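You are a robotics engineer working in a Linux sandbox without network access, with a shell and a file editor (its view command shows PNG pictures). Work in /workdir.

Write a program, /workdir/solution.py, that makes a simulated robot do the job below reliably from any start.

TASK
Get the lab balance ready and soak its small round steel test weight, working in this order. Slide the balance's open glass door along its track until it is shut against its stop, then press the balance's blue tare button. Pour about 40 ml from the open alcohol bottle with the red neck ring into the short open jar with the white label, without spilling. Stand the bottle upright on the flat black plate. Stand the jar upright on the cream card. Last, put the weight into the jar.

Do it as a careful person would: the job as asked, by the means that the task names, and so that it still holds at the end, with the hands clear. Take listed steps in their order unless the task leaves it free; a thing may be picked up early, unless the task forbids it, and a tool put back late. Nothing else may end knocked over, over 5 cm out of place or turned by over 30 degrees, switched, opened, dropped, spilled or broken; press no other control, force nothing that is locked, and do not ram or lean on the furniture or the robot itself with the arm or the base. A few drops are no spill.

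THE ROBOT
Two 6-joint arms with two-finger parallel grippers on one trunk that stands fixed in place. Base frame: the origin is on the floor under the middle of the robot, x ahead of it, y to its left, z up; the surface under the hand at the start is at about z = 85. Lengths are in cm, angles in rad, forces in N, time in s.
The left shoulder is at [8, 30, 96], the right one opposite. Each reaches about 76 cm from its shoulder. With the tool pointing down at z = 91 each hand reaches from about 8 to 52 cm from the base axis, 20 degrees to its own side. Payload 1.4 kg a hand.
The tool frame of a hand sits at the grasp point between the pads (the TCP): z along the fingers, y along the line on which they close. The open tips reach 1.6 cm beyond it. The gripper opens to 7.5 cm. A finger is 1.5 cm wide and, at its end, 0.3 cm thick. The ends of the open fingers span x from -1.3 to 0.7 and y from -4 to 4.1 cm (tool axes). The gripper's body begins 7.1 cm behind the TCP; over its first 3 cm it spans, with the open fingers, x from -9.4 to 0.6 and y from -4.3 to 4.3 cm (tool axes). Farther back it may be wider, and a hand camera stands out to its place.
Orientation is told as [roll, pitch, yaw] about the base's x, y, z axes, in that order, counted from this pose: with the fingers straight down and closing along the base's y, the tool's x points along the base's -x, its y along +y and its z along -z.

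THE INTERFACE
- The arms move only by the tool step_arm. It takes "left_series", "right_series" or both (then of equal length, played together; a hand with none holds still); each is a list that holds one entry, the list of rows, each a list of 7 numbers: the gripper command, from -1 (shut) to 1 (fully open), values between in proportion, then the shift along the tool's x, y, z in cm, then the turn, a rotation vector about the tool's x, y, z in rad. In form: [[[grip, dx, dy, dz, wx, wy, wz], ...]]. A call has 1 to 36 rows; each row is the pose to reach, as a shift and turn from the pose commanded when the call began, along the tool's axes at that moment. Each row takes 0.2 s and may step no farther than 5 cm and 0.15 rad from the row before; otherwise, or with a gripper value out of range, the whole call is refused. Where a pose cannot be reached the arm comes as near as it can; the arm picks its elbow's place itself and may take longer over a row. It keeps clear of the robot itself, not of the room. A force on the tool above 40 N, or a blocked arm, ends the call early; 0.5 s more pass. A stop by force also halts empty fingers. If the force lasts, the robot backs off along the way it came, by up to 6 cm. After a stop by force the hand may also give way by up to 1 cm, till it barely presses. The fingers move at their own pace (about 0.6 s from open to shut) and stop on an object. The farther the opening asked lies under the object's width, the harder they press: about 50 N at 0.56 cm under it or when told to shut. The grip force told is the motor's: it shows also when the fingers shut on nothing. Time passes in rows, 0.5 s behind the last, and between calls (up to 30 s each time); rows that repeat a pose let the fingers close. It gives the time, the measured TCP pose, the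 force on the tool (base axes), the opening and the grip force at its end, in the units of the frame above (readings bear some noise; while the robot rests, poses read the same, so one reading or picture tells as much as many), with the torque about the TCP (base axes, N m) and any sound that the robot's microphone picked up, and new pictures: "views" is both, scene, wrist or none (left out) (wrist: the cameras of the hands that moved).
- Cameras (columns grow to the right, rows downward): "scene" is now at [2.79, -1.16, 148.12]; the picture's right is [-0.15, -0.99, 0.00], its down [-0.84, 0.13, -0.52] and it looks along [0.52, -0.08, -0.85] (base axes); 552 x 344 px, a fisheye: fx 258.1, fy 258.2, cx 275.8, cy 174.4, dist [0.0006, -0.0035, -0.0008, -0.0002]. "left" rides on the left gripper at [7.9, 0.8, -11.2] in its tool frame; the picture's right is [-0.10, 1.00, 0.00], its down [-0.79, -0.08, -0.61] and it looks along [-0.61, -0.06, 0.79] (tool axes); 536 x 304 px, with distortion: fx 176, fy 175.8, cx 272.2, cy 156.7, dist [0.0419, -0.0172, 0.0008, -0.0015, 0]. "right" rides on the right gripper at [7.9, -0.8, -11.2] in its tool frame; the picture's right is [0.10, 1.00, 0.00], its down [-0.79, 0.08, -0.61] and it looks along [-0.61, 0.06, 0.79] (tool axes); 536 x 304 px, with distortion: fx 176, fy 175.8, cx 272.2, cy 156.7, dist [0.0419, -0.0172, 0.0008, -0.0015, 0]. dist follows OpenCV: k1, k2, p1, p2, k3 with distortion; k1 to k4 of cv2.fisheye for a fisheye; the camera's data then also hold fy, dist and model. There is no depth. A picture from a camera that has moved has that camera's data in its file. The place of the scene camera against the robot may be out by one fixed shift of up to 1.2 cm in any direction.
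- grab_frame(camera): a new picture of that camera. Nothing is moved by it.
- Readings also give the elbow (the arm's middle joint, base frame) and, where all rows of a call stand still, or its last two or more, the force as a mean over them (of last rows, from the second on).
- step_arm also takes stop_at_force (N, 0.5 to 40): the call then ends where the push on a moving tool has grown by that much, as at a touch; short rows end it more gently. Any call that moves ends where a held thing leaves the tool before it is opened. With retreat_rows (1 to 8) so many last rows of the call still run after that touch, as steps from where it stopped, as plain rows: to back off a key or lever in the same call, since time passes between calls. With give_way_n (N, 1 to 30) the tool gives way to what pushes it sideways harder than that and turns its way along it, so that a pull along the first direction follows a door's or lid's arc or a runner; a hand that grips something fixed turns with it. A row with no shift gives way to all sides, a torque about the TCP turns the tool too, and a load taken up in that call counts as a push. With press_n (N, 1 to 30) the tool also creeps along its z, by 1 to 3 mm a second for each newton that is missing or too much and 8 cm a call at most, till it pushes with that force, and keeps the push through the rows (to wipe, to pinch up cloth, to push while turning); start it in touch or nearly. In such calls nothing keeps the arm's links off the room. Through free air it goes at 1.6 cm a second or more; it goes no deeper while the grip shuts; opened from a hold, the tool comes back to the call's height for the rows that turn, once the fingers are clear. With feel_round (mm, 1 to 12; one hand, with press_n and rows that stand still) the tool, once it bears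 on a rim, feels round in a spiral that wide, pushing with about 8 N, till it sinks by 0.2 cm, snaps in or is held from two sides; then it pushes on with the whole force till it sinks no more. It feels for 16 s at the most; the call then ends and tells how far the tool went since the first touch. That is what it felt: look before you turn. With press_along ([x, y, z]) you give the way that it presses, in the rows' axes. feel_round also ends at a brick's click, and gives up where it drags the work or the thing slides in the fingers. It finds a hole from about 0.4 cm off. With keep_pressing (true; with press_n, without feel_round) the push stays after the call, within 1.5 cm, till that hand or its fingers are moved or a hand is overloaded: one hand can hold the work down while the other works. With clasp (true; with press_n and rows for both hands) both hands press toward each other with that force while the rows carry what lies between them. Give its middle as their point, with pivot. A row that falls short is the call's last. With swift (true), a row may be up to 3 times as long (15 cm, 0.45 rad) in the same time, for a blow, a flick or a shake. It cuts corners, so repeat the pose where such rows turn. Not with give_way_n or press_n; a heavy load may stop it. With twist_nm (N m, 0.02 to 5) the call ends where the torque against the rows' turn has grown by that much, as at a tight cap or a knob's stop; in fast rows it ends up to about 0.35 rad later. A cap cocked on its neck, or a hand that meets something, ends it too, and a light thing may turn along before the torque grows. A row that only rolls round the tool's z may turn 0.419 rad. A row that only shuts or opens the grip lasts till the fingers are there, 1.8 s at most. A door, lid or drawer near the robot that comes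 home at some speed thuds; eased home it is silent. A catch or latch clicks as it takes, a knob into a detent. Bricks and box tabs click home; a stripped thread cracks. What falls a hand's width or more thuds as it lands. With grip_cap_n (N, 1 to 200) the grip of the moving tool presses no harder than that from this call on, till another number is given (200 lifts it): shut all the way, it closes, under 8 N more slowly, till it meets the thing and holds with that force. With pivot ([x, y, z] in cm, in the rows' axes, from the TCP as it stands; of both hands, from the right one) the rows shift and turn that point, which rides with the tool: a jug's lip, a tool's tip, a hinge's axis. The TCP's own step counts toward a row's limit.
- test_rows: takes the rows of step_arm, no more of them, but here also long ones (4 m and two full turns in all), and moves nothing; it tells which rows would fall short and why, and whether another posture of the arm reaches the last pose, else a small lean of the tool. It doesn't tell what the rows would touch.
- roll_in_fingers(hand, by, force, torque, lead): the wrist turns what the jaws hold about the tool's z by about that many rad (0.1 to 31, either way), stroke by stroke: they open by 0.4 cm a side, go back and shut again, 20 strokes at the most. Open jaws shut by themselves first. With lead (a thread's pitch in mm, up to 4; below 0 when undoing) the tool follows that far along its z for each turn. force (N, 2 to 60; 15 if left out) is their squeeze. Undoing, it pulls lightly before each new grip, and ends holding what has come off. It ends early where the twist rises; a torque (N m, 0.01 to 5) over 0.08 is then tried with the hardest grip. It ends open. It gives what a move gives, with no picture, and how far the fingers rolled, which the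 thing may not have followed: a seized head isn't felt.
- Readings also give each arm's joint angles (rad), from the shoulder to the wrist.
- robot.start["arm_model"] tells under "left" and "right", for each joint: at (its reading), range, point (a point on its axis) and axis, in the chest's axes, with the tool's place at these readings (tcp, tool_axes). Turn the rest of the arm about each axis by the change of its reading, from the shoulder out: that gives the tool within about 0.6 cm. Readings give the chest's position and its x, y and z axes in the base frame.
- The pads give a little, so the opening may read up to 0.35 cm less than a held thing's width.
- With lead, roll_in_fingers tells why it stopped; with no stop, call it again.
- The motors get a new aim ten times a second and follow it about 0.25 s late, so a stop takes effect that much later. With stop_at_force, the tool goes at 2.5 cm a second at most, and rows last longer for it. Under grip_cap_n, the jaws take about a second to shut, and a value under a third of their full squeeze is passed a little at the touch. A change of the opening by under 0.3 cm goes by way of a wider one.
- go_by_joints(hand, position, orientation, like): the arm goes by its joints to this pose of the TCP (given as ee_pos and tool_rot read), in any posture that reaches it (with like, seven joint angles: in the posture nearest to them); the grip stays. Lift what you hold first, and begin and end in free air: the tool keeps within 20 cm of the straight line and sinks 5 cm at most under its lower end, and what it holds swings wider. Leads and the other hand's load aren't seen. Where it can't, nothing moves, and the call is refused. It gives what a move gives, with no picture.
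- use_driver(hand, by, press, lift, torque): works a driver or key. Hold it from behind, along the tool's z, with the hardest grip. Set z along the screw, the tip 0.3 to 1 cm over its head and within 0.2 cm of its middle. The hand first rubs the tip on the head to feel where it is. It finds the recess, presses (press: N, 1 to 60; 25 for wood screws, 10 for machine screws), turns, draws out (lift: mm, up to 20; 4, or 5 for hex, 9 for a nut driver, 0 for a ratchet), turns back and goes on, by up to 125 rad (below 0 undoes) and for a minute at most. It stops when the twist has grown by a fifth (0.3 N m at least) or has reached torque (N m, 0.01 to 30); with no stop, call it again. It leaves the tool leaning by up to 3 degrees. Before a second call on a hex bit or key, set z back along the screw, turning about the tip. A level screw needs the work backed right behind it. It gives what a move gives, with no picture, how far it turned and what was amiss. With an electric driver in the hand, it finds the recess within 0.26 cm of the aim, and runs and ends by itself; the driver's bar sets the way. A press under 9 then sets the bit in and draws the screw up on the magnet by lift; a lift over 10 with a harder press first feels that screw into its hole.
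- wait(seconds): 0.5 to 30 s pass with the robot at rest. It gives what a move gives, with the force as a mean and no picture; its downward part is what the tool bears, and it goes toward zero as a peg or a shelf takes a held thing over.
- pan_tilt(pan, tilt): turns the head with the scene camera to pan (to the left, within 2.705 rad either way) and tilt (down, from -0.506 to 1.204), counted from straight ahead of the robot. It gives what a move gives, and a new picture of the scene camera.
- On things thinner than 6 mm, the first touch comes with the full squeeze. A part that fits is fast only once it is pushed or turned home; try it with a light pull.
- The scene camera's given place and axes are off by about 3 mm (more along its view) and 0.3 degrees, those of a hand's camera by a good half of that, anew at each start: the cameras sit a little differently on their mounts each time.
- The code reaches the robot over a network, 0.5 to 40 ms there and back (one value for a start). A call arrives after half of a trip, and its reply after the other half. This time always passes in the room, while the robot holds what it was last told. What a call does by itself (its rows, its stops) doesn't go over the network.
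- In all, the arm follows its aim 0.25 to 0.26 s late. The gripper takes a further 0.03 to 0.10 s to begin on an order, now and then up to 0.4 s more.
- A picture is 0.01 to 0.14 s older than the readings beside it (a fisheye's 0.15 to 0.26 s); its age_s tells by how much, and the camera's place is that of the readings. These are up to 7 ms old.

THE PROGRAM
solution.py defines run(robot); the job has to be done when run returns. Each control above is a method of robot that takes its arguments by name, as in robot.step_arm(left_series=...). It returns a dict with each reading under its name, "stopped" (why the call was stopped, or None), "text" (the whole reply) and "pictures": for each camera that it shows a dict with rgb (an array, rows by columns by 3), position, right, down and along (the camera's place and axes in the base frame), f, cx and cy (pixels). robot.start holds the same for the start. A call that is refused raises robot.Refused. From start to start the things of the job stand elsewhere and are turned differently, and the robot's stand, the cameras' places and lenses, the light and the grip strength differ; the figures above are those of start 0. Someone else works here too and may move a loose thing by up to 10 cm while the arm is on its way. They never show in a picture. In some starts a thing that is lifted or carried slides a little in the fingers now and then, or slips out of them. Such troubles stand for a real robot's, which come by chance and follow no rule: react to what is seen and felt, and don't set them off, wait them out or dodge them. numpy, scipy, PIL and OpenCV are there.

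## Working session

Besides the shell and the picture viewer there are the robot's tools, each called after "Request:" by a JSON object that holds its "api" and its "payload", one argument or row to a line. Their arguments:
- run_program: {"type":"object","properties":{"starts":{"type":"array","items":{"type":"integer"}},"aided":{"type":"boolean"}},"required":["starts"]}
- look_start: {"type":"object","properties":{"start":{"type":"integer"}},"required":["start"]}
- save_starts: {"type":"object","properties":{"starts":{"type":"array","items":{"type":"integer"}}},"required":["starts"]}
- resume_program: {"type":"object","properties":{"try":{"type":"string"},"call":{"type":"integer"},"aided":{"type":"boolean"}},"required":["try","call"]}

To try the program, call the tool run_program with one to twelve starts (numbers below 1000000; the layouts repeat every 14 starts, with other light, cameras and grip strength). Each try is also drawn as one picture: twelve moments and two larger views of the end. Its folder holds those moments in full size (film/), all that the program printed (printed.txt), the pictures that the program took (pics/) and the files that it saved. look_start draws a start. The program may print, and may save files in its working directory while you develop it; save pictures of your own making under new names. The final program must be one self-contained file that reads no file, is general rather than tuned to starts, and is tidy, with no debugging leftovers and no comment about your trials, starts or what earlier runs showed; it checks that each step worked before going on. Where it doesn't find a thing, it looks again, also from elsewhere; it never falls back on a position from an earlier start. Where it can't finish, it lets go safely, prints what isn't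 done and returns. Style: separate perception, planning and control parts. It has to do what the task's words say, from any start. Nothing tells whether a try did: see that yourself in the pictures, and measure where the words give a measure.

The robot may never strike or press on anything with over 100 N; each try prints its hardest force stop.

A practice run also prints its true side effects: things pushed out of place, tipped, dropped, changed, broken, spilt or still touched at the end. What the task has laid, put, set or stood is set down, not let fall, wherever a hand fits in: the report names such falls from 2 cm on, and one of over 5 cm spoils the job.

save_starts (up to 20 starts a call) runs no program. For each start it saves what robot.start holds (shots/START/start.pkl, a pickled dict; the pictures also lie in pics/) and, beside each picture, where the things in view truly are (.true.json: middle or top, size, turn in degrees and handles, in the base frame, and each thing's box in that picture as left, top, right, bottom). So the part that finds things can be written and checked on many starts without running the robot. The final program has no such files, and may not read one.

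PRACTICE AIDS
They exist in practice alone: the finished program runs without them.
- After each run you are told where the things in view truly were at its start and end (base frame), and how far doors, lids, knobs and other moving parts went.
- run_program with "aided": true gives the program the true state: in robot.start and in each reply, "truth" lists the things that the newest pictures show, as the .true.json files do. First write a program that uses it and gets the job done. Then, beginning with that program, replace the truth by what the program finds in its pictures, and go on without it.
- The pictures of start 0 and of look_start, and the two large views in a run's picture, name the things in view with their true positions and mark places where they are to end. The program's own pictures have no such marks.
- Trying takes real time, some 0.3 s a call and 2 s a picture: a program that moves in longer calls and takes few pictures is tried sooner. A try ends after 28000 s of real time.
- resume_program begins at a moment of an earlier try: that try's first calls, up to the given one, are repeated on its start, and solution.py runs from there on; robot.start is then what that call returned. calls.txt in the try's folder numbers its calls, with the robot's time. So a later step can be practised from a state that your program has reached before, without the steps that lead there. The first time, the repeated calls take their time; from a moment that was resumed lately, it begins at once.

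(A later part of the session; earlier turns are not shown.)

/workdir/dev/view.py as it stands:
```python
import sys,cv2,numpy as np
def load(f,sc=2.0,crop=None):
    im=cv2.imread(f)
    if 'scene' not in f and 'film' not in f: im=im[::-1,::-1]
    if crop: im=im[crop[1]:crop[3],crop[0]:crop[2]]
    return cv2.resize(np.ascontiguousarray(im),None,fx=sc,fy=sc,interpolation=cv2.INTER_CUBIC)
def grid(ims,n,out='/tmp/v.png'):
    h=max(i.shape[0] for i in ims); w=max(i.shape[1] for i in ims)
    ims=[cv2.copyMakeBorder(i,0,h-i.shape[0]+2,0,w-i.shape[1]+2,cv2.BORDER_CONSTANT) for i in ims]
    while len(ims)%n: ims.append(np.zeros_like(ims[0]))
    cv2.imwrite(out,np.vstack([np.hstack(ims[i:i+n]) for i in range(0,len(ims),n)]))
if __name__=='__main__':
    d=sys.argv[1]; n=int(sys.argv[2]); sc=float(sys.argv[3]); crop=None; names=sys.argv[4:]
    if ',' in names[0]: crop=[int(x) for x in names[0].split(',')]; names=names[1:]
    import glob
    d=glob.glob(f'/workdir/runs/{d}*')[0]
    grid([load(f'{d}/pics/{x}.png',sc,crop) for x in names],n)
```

Request:
{"api": "run_program", "payload": {
  "starts": [149,151,152,153,154,155,156,157,158,159,160,161]
}}

```text
start 149: the program ran to its end; ended at 381 s after 204 calls; force stops 0; side effects: none; picture: runs/036_start149/film.png
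truly, at the start (base frame, cm): lab balance side door middle [70.1, 0.9, 104.2], slid to 10.8 (shut 0.0, open 10.8); alcohol bottle middle [60.2, -9.1, 91.4], turned -13.0 degrees; nozzle tip jar middle [50.3, 20.7, 89.4], turned 7.0 degrees; black shim plate middle [58.7, -3.0, 85.1], turned -155.0 degrees; lot card middle [45.7, 9.3, 85.0], turned -4.0 degrees; test weight middle [50.8, 32.0, 86.8], turned -88.0 degrees; nozzle tip middle [50.0, -43.0, 86.5], turned -90.0 degrees; lab beaker middle [56.0, -25.0, 89.7], turned -90.0 degrees; nozzle tip middle [50.0, -46.0, 86.5], turned -90.0 degrees; sponge middle [61.0, -41.0, 86.6]; curing box cord middle [70.8, 44.4, 85.8]; lid middle [75.0, -25.0, 85.8], turned -90.0 degrees; curing box plug middle [75.8, 40.0, 90.2], turned -90.0 degrees; balance pan middle [73.6, 15.2, 94.3], turned -150.0 degrees; lab balance middle [72.3, 17.5, 100.5], turned -150.0 degrees; degreaser spray bottle middle [77.0, -47.0, 96.2], turned 110.0 degrees
truly, at the end (base frame, cm): lab balance side door middle [64.7, 10.2, 104.2], slid to 0.0 (shut 0.0, open 10.8); lab balance tare button middle [62.4, 22.6, 91.1], slid to -0.0 (shut 0.0, open 0.2); alcohol bottle middle [59.2, -3.2, 91.7], turned -10.0 degrees; nozzle tip jar middle [45.8, 9.2, 89.4], turned -8.0 degrees; black shim plate middle [58.7, -3.0, 85.1], turned -155.0 degrees; lot card middle [45.7, 9.3, 85.0], turned -4.0 degrees; test weight middle [46.2, 9.5, 87.2], turned -118.0 degrees; nozzle tip middle [50.0, -46.0, 86.5], turned -90.0 degrees; nozzle tip middle [50.0, -43.0, 86.5], turned -90.0 degrees; nozzle tip middle [50.0, -40.0, 86.5], turned -90.0 degrees; nozzle tip middle [50.0, -37.0, 86.5], turned -90.0 degrees; pre-inked stamp middle [50.0,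 70.0, 88.7], turned -90.0 degrees
truly, parts that move: lab balance side door slides from 0 (shut) to 108 (open) mm: 108 at the start, -0 to 108 on the way, 0 at the end; white print button slides from 0 (shut) to 4 (open) mm: -0 at the start, -0 to -0 on the way, -0 at the end; printer power switch turns from 0 (shut) to 90 (open) degrees: 90 at the start, 90 to 90 on the way, 90 at the end; lab balance tare button slides from 0 (shut) to 2 (open) mm: -0 at the start, -0 to 2 on the way, -0 at the end; purple start button slides from 0 (shut) to 4 (open) mm: -0 at the start, -0 to -0 on the way, -0 at the end; curing box drawer slides from 0 (shut) to 160 (open) mm: 0 at the start, 0 to 0 on the way, 0 at the end

start 151: the program ran to its end; ended at 451 s after 255 calls; force stops 0; side effects: none; picture: runs/036_start151/film.png
truly, at the start (base frame, cm): lab balance side door middle [75.1, 5.9, 104.2], slid to 10.8 (shut 0.0, open 10.8); alcohol bottle middle [66.1, -10.3, 91.4], turned 131.0 degrees; nozzle tip jar middle [51.0, 25.3, 89.4], turned 151.0 degrees; black shim plate middle [49.0, -12.5, 85.1], turned -36.0 degrees; lot card middle [52.2, 9.5, 85.0], turned 175.0 degrees; test weight middle [50.8, 46.0, 86.8], turned 51.0 degrees; nozzle tip middle [55.0, -32.0, 86.5], turned -90.0 degrees; nozzle tip middle [55.0, -35.0, 86.5], turned -90.0 degrees; nozzle tip middle [55.0, -38.0, 86.5], turned -90.0 degrees; nozzle tip middle [55.0, -41.0, 86.5], turned -90.0 degrees; lab beaker middle [61.0, -20.0, 89.7], turned -90.0 degrees; sponge middle [66.0, -36.0, 86.6]; lid middle [80.0, -20.0, 85.8], turned -90.0 degrees; degreaser spray bottle middle [82.0, -42.0, 96.2], turned 110.0 degrees
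truly, at the end (base frame, cm): lab balance side door middle [69.7, 15.2, 104.2], slid to 0.0 (shut 0.0, open 10.8); lab balance tare button middle [67.4, 27.6, 91.1], slid to -0.0 (shut 0.0, open 0.2); alcohol bottle middle [49.3, -12.6, 91.7], turned 121.0 degrees; nozzle tip jar middle [52.2, 9.3, 89.4], turned 138.0 degrees; black shim plate middle [49.0, -12.5, 85.1], turned -36.0 degrees; lot card middle [52.3, 9.5, 85.0], turned 175.0 degrees; test weight middle [52.7, 8.8, 87.5], turned 20.0 degrees; nozzle tip middle [55.0, -41.0, 86.5], turned -90.0 degrees; nozzle tip middle [55.0, -38.0, 86.5], turned -90.0 degrees; nozzle tip middle [55.0, -35.0, 86.5], turned -90.0 degrees; nozzle tip middle [55.0, -32.0, 86.5], turned -90.0 degrees
truly, parts that move: lab balance side door slides from 0 (shut) to 108 (open) mm: 108 at the start, -0 to 108 on the way, 0 at the end; lab balance tare button slides from 0 (shut) to 2 (open) mm: -0 at the start, -0 to 2 on the way, -0 at the end; printer power switch turns from 0 (shut) to 90 (open) degrees: 90 at the start, 90 to 90 on the way, 90 at the end; white print button slides from 0 (shut) to 4 (open) mm: -0 at the start, -0 to -0 on the way, -0 at the end; curing box drawer slides from 0 (shut) to 160 (open) mm: 0 at the start, 0 to 0 on the way, 0 at the end; curing time dial turns from 0 (shut) to 180 (open) degrees: 0 at the start, 0 to 0 on the way, 0 at the end

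start 152: the program ran to its end; ended at 453 s after 256 calls; force stops 0; side effects: none; picture: runs/036_start152/film.png
truly, at the start (base frame, cm): lab balance side door middle [80.1, -9.1, 104.2], slid to 10.8 (shut 0.0, open 10.8); lab balance tare button middle [72.4, 12.6, 91.1], slid to -0.0 (shut 0.0, open 0.2); alcohol bottle middle [71.2, -21.9, 91.4], turned 10.0 degrees; nozzle tip jar middle [55.4, 14.3, 89.4], turned -89.0 degrees; black shim plate middle [57.9, -22.6, 85.1], turned 172.0 degrees; lot card middle [58.4, -2.8, 85.0], turned -107.0 degrees; test weight middle [61.5, 26.0, 86.8], turned 177.0 degrees; lab beaker middle [66.0, -35.0, 89.7], turned -90.0 degrees; nozzle tip middle [60.0, -50.0, 86.5], turned -90.0 degrees; nozzle tip middle [60.0, -53.0, 86.5], turned -90.0 degrees; nozzle tip middle [60.0, -56.0, 86.5], turned -90.0 degrees; pre-inked stamp middle [60.0, 60.0, 88.7], turned -90.0 degrees; sponge middle [71.0, -51.0, 86.6]; curing box cord middle [80.8, 34.4, 85.8]
truly, at the end (base frame, cm): lab balance side door middle [74.7, 0.2, 104.2], slid to 0.0 (shut 0.0, open 10.8); lab balance tare button middle [72.4, 12.6, 91.1], slid to -0.0 (shut 0.0, open 0.2); alcohol bottle middle [58.2, -22.7, 91.7], turned 11.0 degrees; nozzle tip jar middle [58.5, -2.7, 89.4], turned -102.0 degrees; black shim plate middle [57.9, -22.6, 85.1], turned 172.0 degrees; lot card middle [58.4, -2.7, 85.0], turned -107.0 degrees; test weight middle [58.8, -3.0, 87.2], turned 148.0 degrees
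truly, parts that move: lab balance side door slides from 0 (shut) to 108 (open) mm: 108 at the start, -0 to 108 on the way, 0 at the end; lab balance tare button slides from 0 (shut) to 2 (open) mm: -0 at the start, -0 to 2 on the way, -0 at the end; printer power switch turns from 0 (shut) to 90 (open) degrees: 90 at the start, 90 to 90 on the way, 90 at the end; white print button slides from 0 (shut) to 4 (open) mm: -0 at the start, -0 to -0 on the way, -0 at the end; purple start button slides from 0 (shut) to 4 (open) mm: -0 at the start, -0 to -0 on the way, -0 at the end; curing box drawer slides from 0 (shut) to 160 (open) mm: 0 at the start, 0 to 0 on the way, 0 at the end; curing time dial turns from 0 (shut) to 180 (open) degrees: 0 at the start, 0 to 0 on the way, 0 at the end

start 153: the program ran to its end; ended at 367 s after 202 calls; force stops 0; side effects: none; picture: runs/036_start153/film.png
truly, at the start (base frame, cm): lab balance side door middle [57.3, -56.0, 104.2], slid to 10.8 (shut 0.0, open 10.8); alcohol bottle middle [43.6, -53.7, 91.4], turned -134.0 degrees; nozzle tip jar middle [53.8, -30.8, 89.4], turned 108.0 degrees; black shim plate middle [32.3, -49.3, 85.1], turned 0.0 degrees; lot card middle [40.2, -39.8, 85.0], turned 173.0 degrees; test weight middle [63.4, -10.3, 86.8], turned -179.0 degrees; balance pan middle [69.8, -48.3, 94.3], turned 165.0 degrees; lab beaker middle [29.0, -64.3, 89.7], turned -135.0 degrees; lab balance middle [70.5, -45.8, 100.5], turned 165.0 degrees
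truly, at the end (base frame, cm): lab balance side door middle [60.1, -45.6, 104.2], slid to 0.0 (shut 0.0, open 10.8); lab balance tare button middle [67.2, -35.2, 91.1], slid to -0.0 (shut 0.0, open 0.2); alcohol bottle middle [32.6, -49.6, 91.7], turned -154.0 degrees; nozzle tip jar middle [40.0, -40.0, 89.4], turned 84.0 degrees; black shim plate middle [32.3, -49.3, 85.1], turned 0.0 degrees; lot card middle [40.2, -39.8, 85.0], turned 173.0 degrees; test weight middle [40.4, -40.1, 87.2], turned 145.0 degrees; lab beaker middle [29.0, -64.3, 89.7], turned -135.0 degrees; nozzle tip middle [16.3, -68.6, 86.5], turned -135.0 degrees; nozzle tip middle [14.1, -70.7, 86.5], turned -135.0 degrees; nozzle tip middle [12.0, -72.8, 86.5], turned -135.0 degrees; nozzle tip middle [9.9, -75.0, 86.5], turned -135.0 degrees; sponge middle [21.2, -79.2, 86.6]; lid middle [42.4, -77.8, 85.8], turned -135.0 degrees; degreaser spray bottle middle [28.3, -94.8, 96.2], turned 65.0 degrees
truly, parts that move: lab balance side door slides from 0 (shut) to 108 (open) mm: 108 at the start, -0 to 108 on the way, 0 at the end; white print button slides from 0 (shut) to 4 (open) mm: -0 at the start, -0 to -0 on the way, -0 at the end; printer power switch turns from 0 (shut) to 90 (open) degrees: 90 at the start, 90 to 90 on the way, 90 at the end; lab balance tare button slides from 0 (shut) to 2 (open) mm: -0 at the start, -0 to 2 on the way, -0 at the end; curing box drawer slides from 0 (shut) to 160 (open) mm: 0 at the start, 0 to 0 on the way, 0 at the end; purple start button slides from 0 (shut) to 4 (open) mm: -0 at the start, -0 to -0 on the way, -0 at the end

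start 154: the program ran to its end; ended at 544 s after 235 calls; force stops 0; side effects: none; picture: runs/036_start154/film.png
truly, at the start (base frame, cm): lab balance side door middle [70.1, 0.9, 104.2], slid to 10.8 (shut 0.0, open 10.8); alcohol bottle middle [55.9, -15.9, 91.4], turned 14.0 degrees; nozzle tip jar middle [49.6, 17.3, 89.4], turned -38.0 degrees; black shim plate middle [48.3, -8.5, 85.1], turned -114.0 degrees; lot card middle [45.3, 6.9, 85.0], turned -70.0 degrees; test weight middle [43.1, 34.9, 86.8], turned 108.0 degrees; lab beaker middle [56.0, -25.0, 89.7], turned -90.0 degrees; nozzle tip middle [50.0, -46.0, 86.5], turned -90.0 degrees; sponge middle [61.0, -41.0, 86.6]; curing box cord middle [70.8, 44.4, 85.8]; lid middle [75.0, -25.0, 85.8], turned -90.0 degrees; curing box plug middle [75.8, 40.0, 90.2], turned -90.0 degrees; balance pan middle [73.6, 15.2, 94.3], turned -150.0 degrees; lab balance middle [72.3, 17.5, 100.5], turned -150.0 degrees; degreaser spray bottle middle [77.0, -47.0, 96.2], turned 110.0 degrees; pre-inked stamp middle [50.0, 70.0, 88.7], turned -90.0 degrees
truly, at the end (base frame, cm): lab balance side door middle [64.7, 10.2, 104.2], slid to 0.0 (shut 0.0, open 10.8); alcohol bottle middle [51.6, -8.0, 91.7], turned 38.0 degrees; nozzle tip jar middle [49.6, 17.3, 89.4], turned -38.0 degrees; black shim plate middle [48.3, -8.5, 85.1], turned -114.0 degrees; lot card middle [45.3, 6.9, 85.0], turned -70.0 degrees; test weight middle [43.1, 34.9, 86.8], turned 108.0 degrees; nozzle tip middle [50.0, -46.0, 86.5], turned -90.0 degrees; nozzle tip middle [50.0, -43.0, 86.5], turned -90.0 degrees; nozzle tip middle [50.0, -40.0, 86.5], turned -90.0 degrees; nozzle tip middle [50.0, -37.0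, 86.5], turned -90.0 degrees; pre-inked stamp middle [50.0, 70.0, 88.7], turned -90.0 degrees
truly, parts that move: lab balance side door slides from 0 (shut) to 108 (open) mm: 108 at the start, -0 to 108 on the way, 0 at the end; white print button slides from 0 (shut) to 4 (open) mm: -0 at the start, -0 to -0 on the way, -0 at the end; printer power switch turns from 0 (shut) to 90 (open) degrees: 90 at the start, 90 to 90 on the way, 90 at the end; lab balance tare button slides from 0 (shut) to 2 (open) mm: -0 at the start, -0 to 2 on the way, -0 at the end; purple start button slides from 0 (shut) to 4 (open) mm: -0 at the start, -0 to -0 on the way, -0 at the end; curing box drawer slides from 0 (shut) to 160 (open) mm: 0 at the start, 0 to 0 on the way, 0 at the end
Stopped, as the bottle could not be picked up. Not done: pour the alcohol; stand the bottle on the plate; stand the jar on the card; put the weight into the jar; check the result.

start 155: the program ran to its end; ended at 408 s after 224 calls; force stops 0; side effects: none; picture: runs/036_start155/film.png
truly, at the start (base frame, cm): lab balance side door middle [75.1, -4.1, 104.2], slid to 10.8 (shut 0.0, open 10.8); alcohol bottle middle [66.4, -15.8, 91.4], turned 99.0 degrees; nozzle tip jar middle [58.0, 14.0, 89.4], turned -90.0 degrees; black shim plate middle [51.9, -16.8, 85.1], turned -112.0 degrees; lot card middle [48.7, 9.3, 85.0], turned -80.0 degrees; test weight middle [50.7, 29.8, 86.8], turned -45.0 degrees; lab beaker middle [61.0, -30.0, 89.7], turned -90.0 degrees; nozzle tip middle [55.0, -48.0, 86.5], turned -90.0 degrees; nozzle tip middle [55.0, -51.0, 86.5], turned -90.0 degrees; sponge middle [66.0, -46.0, 86.6]; curing box cord middle [75.8, 39.4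, 85.8]; pre-inked stamp middle [55.0, 65.0, 88.7], turned -90.0 degrees; lid middle [80.0, -30.0, 85.8], turned -90.0 degrees; curing box plug middle [80.8, 35.0, 90.2], turned -90.0 degrees; balance pan middle [78.6, 10.2, 94.3], turned -150.0 degrees
truly, at the end (base frame, cm): lab balance side door middle [69.7, 5.2, 104.2], slid to 0.0 (shut 0.0, open 10.8); lab balance tare button middle [67.4, 17.6, 91.1], slid to -0.0 (shut 0.0, open 0.2); alcohol bottle middle [52.3, -16.7, 91.7], turned 101.0 degrees; nozzle tip jar middle [48.7, 9.3, 89.4], turned -88.0 degrees; black shim plate middle [51.9, -16.8, 85.1], turned -112.0 degrees; lot card middle [48.7, 9.3, 85.0], turned -80.0 degrees; test weight middle [48.7, 9.3, 87.2], turned -70.0 degrees; nozzle tip middle [55.0, -51.0, 86.5], turned -90.0 degrees; nozzle tip middle [55.0, -48.0, 86.5], turned -90.0 degrees; nozzle tip middle [55.0, -45.0, 86.5], turned -90.0 degrees; nozzle tip middle [55.0, -42.0, 86.5], turned -90.0 degrees; pre-inked stamp middle [55.0, 65.0, 88.7], turned -90.0 degrees
truly, parts that move: lab balance side door slides from 0 (shut) to 108 (open) mm: 108 at the start, -0 to 108 on the way, 0 at the end; printer power switch turns from 0 (shut) to 90 (open) degrees: 90 at the start, 90 to 90 on the way, 90 at the end; white print button slides from 0 (shut) to 4 (open) mm: -0 at the start, -0 to -0 on the way, -0 at the end; lab balance tare button slides from 0 (shut) to 2 (open) mm: -0 at the start, -0 to 2 on the way, -0 at the end; purple start button slides from 0 (shut) to 4 (open) mm: -0 at the start, -0 to -0 on the way, -0 at the end; curing box drawer slides from 0 (shut) to 160 (open) mm: 0 at the start, 0 to 0 on the way, 0 at the end

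start 156: the program ran to its end; ended at 480 s after 265 calls; force stops 0; side effects: none; picture: runs/036_start156/film.png
truly, at the start (base frame, cm): lab balance side door middle [75.1, -9.1, 104.2], slid to 10.8 (shut 0.0, open 10.8); lab balance tare button middle [67.4, 12.6, 91.1], slid to -0.0 (shut 0.0, open 0.2); alcohol bottle middle [66.1, -24.0, 91.4], turned -95.0 degrees; nozzle tip jar middle [51.5, 14.0, 89.4], turned -101.0 degrees; black shim plate middle [56.1, -25.7, 85.1], turned -171.0 degrees; lot card middle [50.4, -4.1, 85.0], turned 5.0 degrees; test weight middle [53.5, 26.1, 86.8], turned -176.0 degrees; lab beaker middle [61.0, -35.0, 89.7], turned -90.0 degrees; nozzle tip middle [55.0, -47.0, 86.5], turned -90.0 degrees; nozzle tip middle [55.0, -50.0, 86.5], turned -90.0 degrees; nozzle tip middle [55.0, -53.0, 86.5], turned -90.0 degrees; nozzle tip middle [55.0, -56.0, 86.5], turned -90.0 degrees; pre-inked stamp middle [55.0, 60.0, 88.7], turned -90.0 degrees; sponge middle [66.0, -51.0, 86.6]; curing box cord middle [75.8, 34.4, 85.8]; curing box plug middle [80.8, 30.0, 90.2], turned -90.0 degrees
truly, at the end (base frame, cm): lab balance side door middle [69.7, 0.2, 104.2], slid to 0.0 (shut 0.0, open 10.8); lab balance tare button middle [67.4, 12.6, 91.1], slid to -0.0 (shut 0.0, open 0.2); alcohol bottle middle [56.5, -25.7, 91.7], turned -79.0 degrees; nozzle tip jar middle [50.2, -3.8, 89.4], turned -115.0 degrees; black shim plate middle [56.1, -25.7, 85.1], turned -171.0 degrees; lot card middle [50.4, -4.1, 85.0], turned 5.0 degrees; test weight middle [50.5, -4.0, 87.2], turned 168.0 degrees; nozzle tip middle [55.0, -50.0, 86.5], turned -90.0 degrees; nozzle tip middle [55.0, -53.0, 86.5],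 turned -90.0 degrees; nozzle tip middle [55.0, -47.0, 86.5], turned -90.0 degrees; pre-inked stamp middle [55.0, 60.0, 88.7], turned -90.0 degrees
truly, parts that move: lab balance side door slides from 0 (shut) to 108 (open) mm: 108 at the start, -0 to 108 on the way, 0 at the end; lab balance tare button slides from 0 (shut) to 2 (open) mm: -0 at the start, -0 to 2 on the way, -0 at the end; white print button slides from 0 (shut) to 4 (open) mm: -0 at the start, -0 to -0 on the way, -0 at the end; printer power switch turns from 0 (shut) to 90 (open) degrees: 90 at the start, 90 to 90 on the way, 90 at the end; purple start button slides from 0 (shut) to 4 (open) mm: -0 at the start, -0 to -0 on the way, -0 at the end; curing box drawer slides from 0 (shut) to 160 (open) mm: 0 at the start, 0 to 0 on the way, 0 at the end; curing time dial turns from 0 (shut) to 180 (open) degrees: 0 at the start, 0 to 0 on the way, 0 at the end

start 157: the program ran to its end; ended at 409 s after 225 calls; force stops 0; side effects: none; picture: runs/036_start157/film.png
truly, at the start (base frame, cm): lab balance side door middle [70.1, 0.9, 104.2], slid to 10.8 (shut 0.0, open 10.8); alcohol bottle middle [48.9, -6.6, 91.4], turned 63.0 degrees; nozzle tip jar middle [45.5, 17.4, 89.4], turned -99.0 degrees; black shim plate middle [45.4, -20.8, 85.1], turned -138.0 degrees; lot card middle [45.1, 5.7, 85.0], turned 50.0 degrees; test weight middle [43.7, 37.2, 86.8], turned -104.0 degrees; lab beaker middle [56.0, -25.0, 89.7], turned -90.0 degrees; nozzle tip middle [50.0, -43.0, 86.5], turned -90.0 degrees; nozzle tip middle [50.0, -46.0, 86.5], turned -90.0 degrees; sponge middle [61.0, -41.0, 86.6]; curing box cord middle [70.8, 44.4, 85.8]; lid middle [75.0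, -25.0, 85.8], turned -90.0 degrees; curing box plug middle [75.8, 40.0, 90.2], turned -90.0 degrees; balance pan middle [73.6, 15.2, 94.3], turned -150.0 degrees; lab balance middle [72.3, 17.5, 100.5], turned -150.0 degrees; degreaser spray bottle middle [77.0, -47.0, 96.2], turned 110.0 degrees
truly, at the end (base frame, cm): lab balance side door middle [64.7, 10.2, 104.2], slid to 0.0 (shut 0.0, open 10.8); lab balance tare button middle [62.4, 22.6, 91.1], slid to -0.0 (shut 0.0, open 0.2); alcohol bottle middle [45.8, -20.8, 91.7], turned 48.0 degrees; nozzle tip jar middle [45.4, 5.5, 89.4], turned -113.0 degrees; black shim plate middle [45.4, -20.8, 85.1], turned -138.0 degrees; lot card middle [45.2, 5.6, 85.0], turned 50.0 degrees; test weight middle [46.2, 5.5, 87.5], turned -144.0 degrees; nozzle tip middle [50.0, -46.0, 86.5], turned -90.0 degrees; nozzle tip middle [50.0, -43.0, 86.5], turned -90.0 degrees; nozzle tip middle [50.0, -40.0, 86.5], turned -90.0 degrees; nozzle tip middle [50.0, -37.0, 86.5], turned -90.0 degrees; pre-inked stamp middle [50.0, 70.0, 88.7], turned -90.0 degrees
truly, parts that move: lab balance side door slides from 0 (shut) to 108 (open) mm: 108 at the start, -0 to 108 on the way, 0 at the end; white print button slides from 0 (shut) to 4 (open) mm: -0 at the start, -0 to -0 on the way, -0 at the end; printer power switch turns from 0 (shut) to 90 (open) degrees: 90 at the start, 90 to 90 on the way, 90 at the end; lab balance tare button slides from 0 (shut) to 2 (open) mm: -0 at the start, -0 to 2 on the way, -0 at the end; purple start button slides from 0 (shut) to 4 (open) mm: -0 at the start, -0 to -0 on the way, -0 at the end; curing box drawer slides from 0 (shut) to 160 (open) mm: 0 at the start, 0 to 0 on the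 way, 0 at the end; degreaser spray bottle trigger turns from 0 (shut) to 20 (open) degrees: -0 at the start, -0 to -0 on the way, -0 at the end

start 158: the program ran to its end; ended at 410 s after 230 calls; force stops 0; side effects: none; picture: runs/036_start158/film.png
truly, at the start (base frame, cm): lab balance side door middle [75.1, 5.9, 104.2], slid to 10.8 (shut 0.0, open 10.8); alcohol bottle middle [63.8, -10.8, 91.4], turned -30.0 degrees; nozzle tip jar middle [50.5, 32.3, 89.4], turned -52.0 degrees; black shim plate middle [56.5, -4.2, 85.1], turned -155.0 degrees; lot card middle [50.4, 7.2, 85.0], turned 175.0 degrees; nozzle tip middle [55.0, -32.0, 86.5], turned -90.0 degrees; nozzle tip middle [55.0, -35.0, 86.5], turned -90.0 degrees; lab beaker middle [61.0, -20.0, 89.7], turned -90.0 degrees; sponge middle [66.0, -36.0, 86.6]; lid middle [80.0, -20.0, 85.8], turned -90.0 degrees; degreaser spray bottle middle [82.0, -42.0, 96.2], turned 110.0 degrees
truly, at the end (base frame, cm): lab balance side door middle [69.7, 15.2, 104.2], slid to 0.0 (shut 0.0, open 10.8); lab balance tare button middle [67.4, 27.6, 91.1], slid to -0.0 (shut 0.0, open 0.2); alcohol bottle middle [57.0, -4.5, 91.7], turned -29.0 degrees; nozzle tip jar middle [50.4, 7.3, 89.4], turned -82.0 degrees; black shim plate middle [56.5, -4.2, 85.1], turned -155.0 degrees; lot card middle [50.4, 7.2, 85.0], turned 175.0 degrees; test weight middle [50.3, 7.3, 87.2], turned -130.0 degrees; nozzle tip middle [55.0, -41.0, 86.5], turned -90.0 degrees; nozzle tip middle [55.0, -38.0, 86.5], turned -90.0 degrees; nozzle tip middle [55.0, -35.0, 86.5], turned -90.0 degrees
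truly, parts that move: lab balance side door slides from 0 (shut) to 108 (open) mm: 108 at the start, -0 to 108 on the way, 0 at the end; lab balance tare button slides from 0 (shut) to 2 (open) mm: -0 at the start, -0 to 2 on the way, -0 at the end; white print button slides from 0 (shut) to 4 (open) mm: -0 at the start, -0 to -0 on the way, -0 at the end; printer power switch turns from 0 (shut) to 90 (open) degrees: 90 at the start, 90 to 90 on the way, 90 at the end; curing box drawer slides from 0 (shut) to 160 (open) mm: 0 at the start, 0 to 0 on the way, 0 at the end; purple start button slides from 0 (shut) to 4 (open) mm: -0 at the start, -0 to -0 on the way, -0 at the end

start 159: the program ran to its end; ended at 442 s after 244 calls; force stops 0; side effects: none; picture: runs/036_start159/film.png
truly, at the start (base frame, cm): lab balance side door middle [75.1, -4.1, 104.2], slid to 10.8 (shut 0.0, open 10.8); lab balance tare button middle [67.4, 17.6, 91.1], slid to -0.0 (shut 0.0, open 0.2); alcohol bottle middle [66.3, -16.6, 91.4], turned 157.0 degrees; nozzle tip jar middle [53.7, 11.8, 89.4], turned 158.0 degrees; black shim plate middle [56.2, -20.2, 85.1], turned 154.0 degrees; lot card middle [55.0, 2.0, 85.0], turned -90.0 degrees; test weight middle [49.4, 26.0, 86.8], turned 64.0 degrees; lab beaker middle [61.0, -30.0, 89.7], turned -90.0 degrees; nozzle tip middle [55.0, -48.0, 86.5], turned -90.0 degrees; nozzle tip middle [55.0, -51.0, 86.5], turned -90.0 degrees; sponge middle [66.0, -46.0, 86.6]; curing box cord middle [75.8, 39.4, 85.8]; pre-inked stamp middle [55.0, 65.0, 88.7], turned -90.0 degrees; lid middle [80.0, -30.0, 85.8], turned -90.0 degrees; curing box plug middle [80.8, 35.0, 90.2], turned -90.0 degrees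; balance pan middle [78.6, 10.2, 94.3], turned -150.0 degrees
truly, at the end (base frame, cm): lab balance side door middle [69.7, 5.2, 104.2], slid to 0.0 (shut 0.0, open 10.8); lab balance tare button middle [67.4, 17.6, 91.1], slid to -0.0 (shut 0.0, open 0.2); alcohol bottle middle [56.6, -20.1, 91.7], turned 163.0 degrees; nozzle tip jar middle [53.9, 2.0, 89.4], turned 140.0 degrees; black shim plate middle [56.2, -20.2, 85.1], turned 154.0 degrees; lot card middle [54.9, 2.0, 85.0], turned -90.0 degrees; test weight middle [54.7, 2.1, 87.2], turned 30.0 degrees; nozzle tip middle [55.0, -51.0, 86.5], turned -90.0 degrees; nozzle tip middle [55.0, -48.0, 86.5], turned -90.0 degrees; nozzle tip middle [55.0, -45.0, 86.5], turned -90.0 degrees; nozzle tip middle [55.0, -42.0, 86.5], turned -90.0 degrees; pre-inked stamp middle [55.0, 65.0, 88.7], turned -90.0 degrees
truly, parts that move: lab balance side door slides from 0 (shut) to 108 (open) mm: 108 at the start, -0 to 108 on the way, 0 at the end; lab balance tare button slides from 0 (shut) to 2 (open) mm: -0 at the start, -0 to 2 on the way, -0 at the end; printer power switch turns from 0 (shut) to 90 (open) degrees: 90 at the start, 90 to 90 on the way, 90 at the end; white print button slides from 0 (shut) to 4 (open) mm: -0 at the start, -0 to -0 on the way, -0 at the end; purple start button slides from 0 (shut) to 4 (open) mm: -0 at the start, -0 to -0 on the way, -0 at the end; curing box drawer slides from 0 (shut) to 160 (open) mm: 0 at the start, 0 to 0 on the way, 0 at the end

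start 160: the program ran to its end; ended at 425 s after 232 calls; force stops 0; side effects: none; picture: runs/036_start160/film.png
truly, at the start (base frame, cm): lab balance side door middle [75.1, -4.1, 104.2], slid to 10.8 (shut 0.0, open 10.8); lab balance tare button middle [67.4, 17.6, 91.1], slid to -0.0 (shut 0.0, open 0.2); alcohol bottle middle [60.1, -12.3, 91.4], turned -18.0 degrees; nozzle tip jar middle [53.1, 12.0, 89.4], turned 67.0 degrees; black shim plate middle [56.8, -17.3, 85.1], turned 157.0 degrees; lot card middle [49.4, 1.6, 85.0], turned 78.0 degrees; test weight middle [55.4, 29.5, 86.8], turned -42.0 degrees; lab beaker middle [61.0, -30.0, 89.7], turned -90.0 degrees; nozzle tip middle [55.0, -48.0, 86.5], turned -90.0 degrees; nozzle tip middle [55.0, -51.0, 86.5], turned -90.0 degrees; sponge middle [66.0, -46.0, 86.6]; curing box cord middle [75.8, 39.4, 85.8]; pre-inked stamp middle [55.0, 65.0, 88.7], turned -90.0 degrees; lid middle [80.0, -30.0, 85.8], turned -90.0 degrees; curing box plug middle [80.8, 35.0, 90.2], turned -90.0 degrees; balance pan middle [78.6, 10.2, 94.3], turned -150.0 degrees
truly, at the end (base frame, cm): lab balance side door middle [69.7, 5.2, 104.2], slid to 0.0 (shut 0.0, open 10.8); lab balance tare button middle [67.4, 17.6, 91.1], slid to -0.0 (shut 0.0, open 0.2); alcohol bottle middle [57.0, -17.4, 91.7], turned -23.0 degrees; nozzle tip jar middle [49.3, 1.8, 89.4], turned 54.0 degrees; black shim plate middle [56.7, -17.4, 85.1], turned 157.0 degrees; lot card middle [49.4, 1.6, 85.0], turned 78.0 degrees; test weight middle [49.2, 2.0, 87.2], turned -74.0 degrees; nozzle tip middle [55.0, -51.0, 86.5], turned -90.0 degrees; nozzle tip middle [55.0, -48.0, 86.5], turned -90.0 degrees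; nozzle tip middle [55.0, -45.0, 86.5], turned -90.0 degrees; nozzle tip middle [55.0, -42.0, 86.5], turned -90.0 degrees; pre-inked stamp middle [55.0, 65.0, 88.7], turned -90.0 degrees
truly, parts that move: lab balance side door slides from 0 (shut) to 108 (open) mm: 108 at the start, -0 to 108 on the way, 0 at the end; lab balance tare button slides from 0 (shut) to 2 (open) mm: -0 at the start, -0 to 2 on the way, -0 at the end; printer power switch turns from 0 (shut) to 90 (open) degrees: 90 at the start, 90 to 90 on the way, 90 at the end; white print button slides from 0 (shut) to 4 (open) mm: -0 at the start, -0 to -0 on the way, -0 at the end; purple start button slides from 0 (shut) to 4 (open) mm: -0 at the start, -0 to -0 on the way, -0 at the end; curing box drawer slides from 0 (shut) to 160 (open) mm: 0 at the start, 0 to 0 on the way, 0 at the end; curing time dial turns from 0 (shut) to 180 (open) degrees: 0 at the start, 0 to 0 on the way, 0 at the end

start 161: the program ran to its end; ended at 418 s after 223 calls; force stops 0; side effects: none; picture: runs/036_start161/film.png
truly, at the start (base frame, cm): lab balance side door middle [75.1, -14.1, 104.2], slid to 10.8 (shut 0.0, open 10.8); lab balance tare button middle [67.4, 7.6, 91.1], slid to -0.0 (shut 0.0, open 0.2); alcohol bottle middle [59.5, -27.9, 91.4], turned 87.0 degrees; nozzle tip jar middle [48.1, 3.0, 89.4], turned -170.0 degrees; black shim plate middle [50.1, -29.6, 85.1], turned 47.0 degrees; lot card middle [51.3, -14.5, 85.0], turned -106.0 degrees; test weight middle [51.2, 16.9, 86.8], turned 105.0 degrees; lab beaker middle [61.0, -40.0, 89.7], turned -90.0 degrees; nozzle tip middle [55.0, -52.0, 86.5], turned -90.0 degrees; pre-inked stamp middle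 [55.0, 55.0, 88.7], turned -90.0 degrees; nozzle tip middle [55.0, -55.0, 86.5], turned -90.0 degrees; nozzle tip middle [55.0, -58.0, 86.5], turned -90.0 degrees; nozzle tip middle [55.0, -61.0, 86.5], turned -90.0 degrees; curing box cord middle [75.8, 29.4, 85.8]; sponge middle [66.0, -56.0, 86.6]; curing box plug middle [80.8, 25.0, 90.2], turned -90.0 degrees
truly, at the end (base frame, cm): lab balance side door middle [69.7, -4.8, 104.2], slid to 0.0 (shut 0.0, open 10.8); alcohol bottle middle [50.4, -29.8, 91.7], turned 85.0 degrees; nozzle tip jar middle [51.5, -14.5, 89.4], turned 178.0 degrees; black shim plate middle [50.1, -29.6, 85.1], turned 47.0 degrees; lot card middle [51.3, -14.5, 85.0], turned -106.0 degrees; test weight middle [51.4, -14.5, 87.2], turned 77.0 degrees; pre-inked stamp middle [55.0, 55.0, 88.7], turned -90.0 degrees; nozzle tip middle [55.0, -52.0, 86.5], turned -90.0 degrees
truly, parts that move: lab balance side door slides from 0 (shut) to 108 (open) mm: 108 at the start, -0 to 108 on the way, 0 at the end; lab balance tare button slides from 0 (shut) to 2 (open) mm: -0 at the start, -0 to 2 on the way, -0 at the end; printer power switch turns from 0 (shut) to 90 (open) degrees: 90 at the start, 90 to 90 on the way, 90 at the end; white print button slides from 0 (shut) to 4 (open) mm: -0 at the start, -0 to -0 on the way, -0 at the end; purple start button slides from 0 (shut) to 4 (open) mm: -0 at the start, -0 to -0 on the way, -0 at the end; curing box drawer slides from 0 (shut) to 160 (open) mm: 0 at the start, 0 to 0 on the way, 0 at the end
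```

```bash
cd /workdir; cut -c1-150 runs/036_start154/calls.txt | sed -n 55,240p | awk '{printf "%s %s %s %s| ", $1,$2,$3,$4; if(NR%6==0) print ""}'; ls runs/036_start154/pics/*.png | xargs -n1 basename | tr '\n' ' '; cat dev/P.py
```

```text
55 128.9 s step_arm| 56 128.9 s grab_frame| 57 131.4 s step_arm| 58 131.5 s grab_frame| 59 134.0 s step_arm| 60 135.5 s step_arm| 
61 135.5 s grab_frame| 62 138.1 s step_arm| 63 139.5 s step_arm| 64 139.5 s grab_frame| 65 142.1 s step_arm| 66 142.1 s grab_frame| 
67 144.9 s step_arm| 68 147.2 s step_arm| 69 147.2 s grab_frame| 70 151.1 s step_arm| 71 151.2 s grab_frame| 72 154.0 s step_arm| 
73 154.0 s grab_frame| 74 157.0 s step_arm| 75 157.0 s grab_frame| 76 159.7 s step_arm| 77 161.2 s step_arm| 78 164.1 s step_arm| 
79 169.8 s step_arm| 80 170.8 s pan_tilt| 81 171.6 s grab_frame| 82 182.1 s step_arm| 83 182.1 s grab_frame| 84 185.1 s step_arm| 
85 185.1 s grab_frame| 86 187.6 s step_arm| 87 187.7 s grab_frame| 88 190.4 s step_arm| 89 190.5 s grab_frame| 90 193.5 s step_arm| 
91 193.5 s grab_frame| 92 194.6 s grab_frame| 93 203.8 s step_arm| 94 208.1 s step_arm| 95 209.1 s pan_tilt| 96 210.1 s grab_frame| 
97 221.5 s step_arm| 98 221.5 s grab_frame| 99 224.5 s step_arm| 100 224.5 s grab_frame| 101 227.0 s step_arm| 102 227.0 s grab_frame| 
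103 229.9 s step_arm| 104 230.0 s grab_frame| 105 233.0 s step_arm| 106 233.0 s grab_frame| 107 234.4 s grab_frame| 108 243.7 s step_arm| 
109 248.0 s step_arm| 110 249.0 s pan_tilt| 111 250.1 s grab_frame| 112 262.3 s step_arm| 113 262.3 s grab_frame| 114 265.4 s step_arm| 
115 265.4 s grab_frame| 116 268.1 s step_arm| 117 268.1 s grab_frame| 118 271.1 s step_arm| 119 271.2 s grab_frame| 120 272.6 s grab_frame| 
121 275.9 s step_arm| 122 277.3 s step_arm| 123 278.7 s step_arm| 124 278.7 s grab_frame| 125 280.2 s grab_frame| 126 290.1 s step_arm| 
127 294.3 s step_arm| 128 295.4 s pan_tilt| 129 296.1 s grab_frame| 130 307.4 s step_arm| 131 307.4 s grab_frame| 132 310.2 s step_arm| 
133 310.2 s grab_frame| 134 312.8 s step_arm| 135 312.8 s grab_frame| 136 315.7 s step_arm| 137 315.8 s grab_frame| 138 317.1 s grab_frame| 
139 320.1 s step_arm| 140 320.2 s grab_frame| 141 321.3 s grab_frame| 142 332.6 s step_arm| 143 333.6 s pan_tilt| 144 334.5 s grab_frame| 
145 345.3 s step_arm| 146 345.3 s grab_frame| 147 348.0 s step_arm| 148 348.0 s grab_frame| 149 350.8 s step_arm| 150 352.2 s step_arm| 
151 352.2 s grab_frame| 152 355.2 s step_arm| 153 355.2 s grab_frame| 154 358.3 s step_arm| 155 358.3 s grab_frame| 156 359.1 s grab_frame| 
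157 367.9 s step_arm| 158 372.2 s step_arm| 159 373.2 s pan_tilt| 160 374.0 s grab_frame| 161 384.3 s step_arm| 162 384.3 s grab_frame| 
163 387.2 s step_arm| 164 387.2 s grab_frame| 165 389.8 s step_arm| 166 391.2 s step_arm| 167 391.2 s grab_frame| 168 393.9 s step_arm| 
169 395.3 s step_arm| 170 396.6 s step_arm| 171 396.7 s grab_frame| 172 397.8 s grab_frame| 173 400.7 s step_arm| 174 402.1 s step_arm| 
175 403.5 s step_arm| 176 403.5 s grab_frame| 177 404.8 s grab_frame| 178 413.9 s step_arm| 179 418.2 s step_arm| 180 419.3 s pan_tilt| 
181 420.1 s grab_frame| 182 431.4 s step_arm| 183 431.5 s grab_frame| 184 433.9 s step_arm| 185 434.0 s grab_frame| 186 436.4 s step_arm| 
187 436.5 s grab_frame| 188 439.2 s step_arm| 189 439.2 s grab_frame| 190 441.8 s step_arm| 191 441.8 s grab_frame| 192 443.1 s grab_frame| 
193 451.5 s step_arm| 194 455.8 s step_arm| 195 456.8 s pan_tilt| 196 457.5 s grab_frame| 197 468.1 s step_arm| 198 468.1 s grab_frame| 
199 470.8 s step_arm| 200 470.8 s grab_frame| 201 473.2 s step_arm| 202 473.3 s grab_frame| 203 476.0 s step_arm| 204 477.4 s step_arm| 
205 477.4 s grab_frame| 206 480.3 s step_arm| 207 481.6 s step_arm| 208 483.0 s step_arm| 209 483.0 s grab_frame| 210 484.4 s grab_frame| 
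211 493.6 s step_arm| 212 497.9 s step_arm| 213 498.9 s pan_tilt| 214 499.8 s grab_frame| 215 508.7 s step_arm| 216 508.7 s grab_frame| 
217 511.4 s step_arm| 218 511.4 s grab_frame| 219 513.8 s step_arm| 220 515.2 s step_arm| 221 515.2 s grab_frame| 222 518.1 s step_arm| 
223 519.5 s step_arm| 224 520.8 s step_arm| 225 520.8 s grab_frame| 226 522.8 s step_arm| 227 522.9 s grab_frame| 228 523.8 s grab_frame| 
229 527.2 s step_arm| 230 528.5 s step_arm| 231 528.5 s grab_frame| 232 529.7 s grab_frame| 233 539.0 s step_arm| 234 543.3 s step_arm| 
235 544.3 s pan_tilt| 000_left.png 000_right.png 000_scene.png 007_scene.png 008_scene.png 011_right.png 013_right.png 018_right.png 021_right.png 027_right.png 030_right.png 040_right.png 044_left.png 047_left.png 051_left.png 056_left.png 058_left.png 062_left.png 068_scene.png 073_left.png 076_left.png 079_left.png 083_left.png 085_left.png 089_left.png 091_left.png 093_left.png 096_left.png 102_scene.png 103_scene.png 106_left.png 108_left.png 110_left.png 112_left.png 115_left.png 116_scene.png 120_scene.png 121_scene.png 124_left.png 126_left.png 128_left.png 130_left.png 132_left.png 133_scene.png 137_scene.png 138_scene.png 140_left.png 143_left.png 145_left.png 147_left.png 148_scene.png 152_left.png 153_scene.png 156_scene.png 157_scene.png 159_left.png 161_left.png 164_left.png 166_left.png 167_scene.png 169_left.png 170_scene.png 172_scene.png 173_scene.png 175_left.png 177_left.png 181_left.png 183_left.png 185_left.png 186_scene.png 189_scene.png 190_scene.png 192_left.png 194_left.png 197_left.png 202_left.png 203_scene.png 207_left.png 208_scene.png 211_scene.png 212_scene.png 214_left.png 216_left.png 218_left.png 220_left.png 222_left.png 223_scene.png 226_scene.png 227_scene.png 229_left.png 231_left.png 233_left.png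 236_left.png 241_left.png 242_scene.png 245_scene.png 246_scene.png 248_left.png 250_left.png 253_left.png 257_left.png 259_left.png 260_scene.png 263_left.png 264_scene.png 267_scene.png # P.py RUN ncols scale first last : the raw pics of a clean run -> /tmp/v.png
import sys,glob,os,cv2,json,numpy as np
from view import grid
d=glob.glob('/workdir/runs/'+sys.argv[1])[0]; sc=float(sys.argv[3]); ims=[]
for f in sorted(glob.glob(d+'/pics/*.png')):
    b=os.path.basename(f); i=int(b[:3])
    if int(sys.argv[4])<=i<=int(sys.argv[5]):
        im=cv2.imread(f); im=im if 'scene' in b else im[::-1,::-1]
        im=cv2.resize(np.ascontiguousarray(im),None,fx=sc,fy=sc,interpolation=cv2.INTER_CUBIC)
        cv2.putText(im,b[:-4]+' '+str(np.round(json.load(open(f[:-3]+'json'))['position'],0)),(4,14),0,.45,(0,255,255),1,cv2.LINE_AA); ims.append(im)
grid(ims,int(sys.argv[2]))
```

View /workdir/runs/036_start154/film.png

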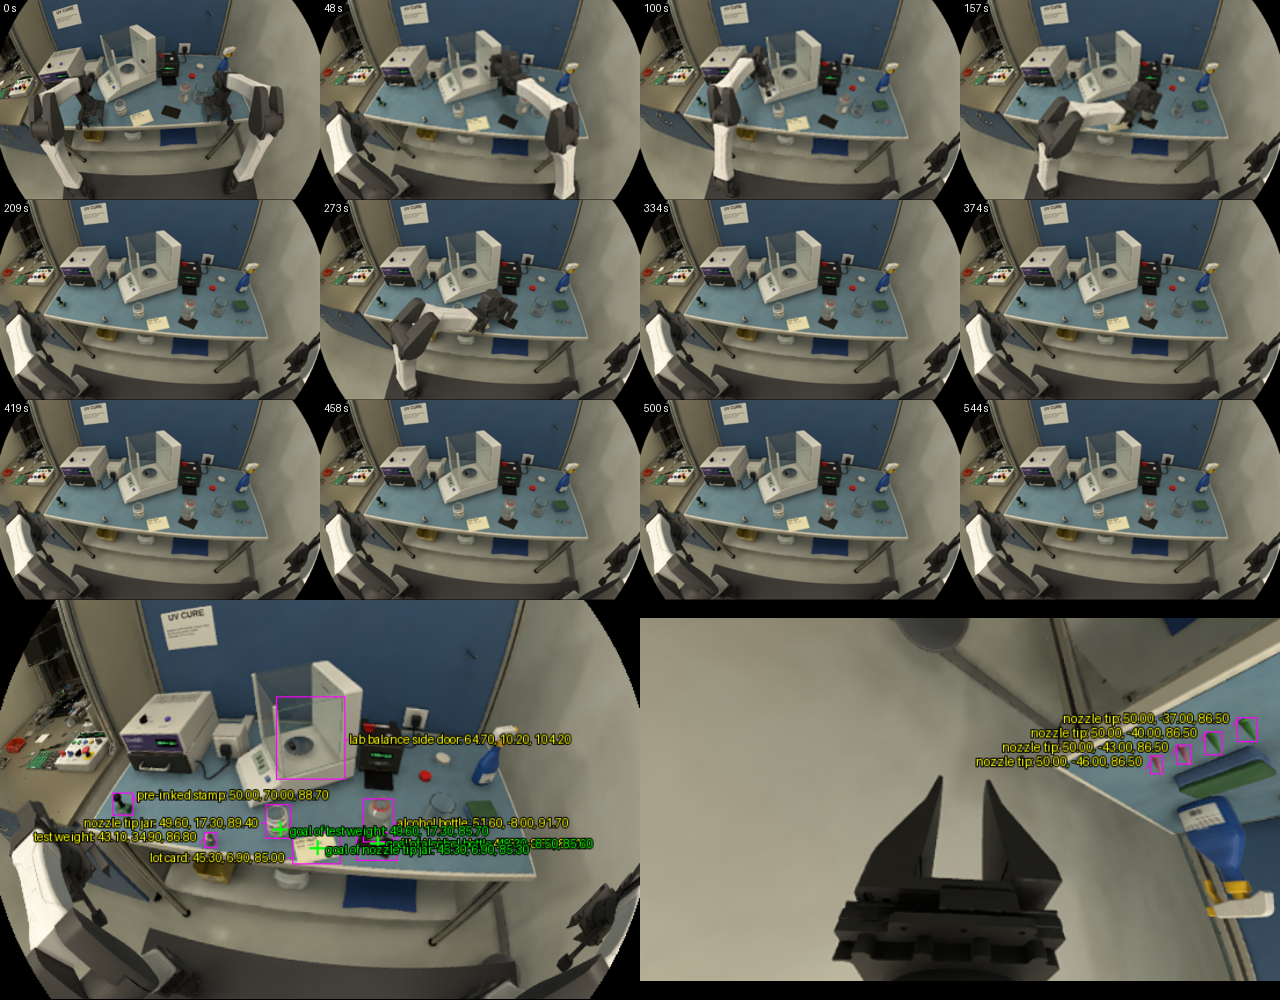

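```bash
cd /workdir/dev && python3 P.py 036_start154 3 0.9 85 121
```

```text
(no output)
```

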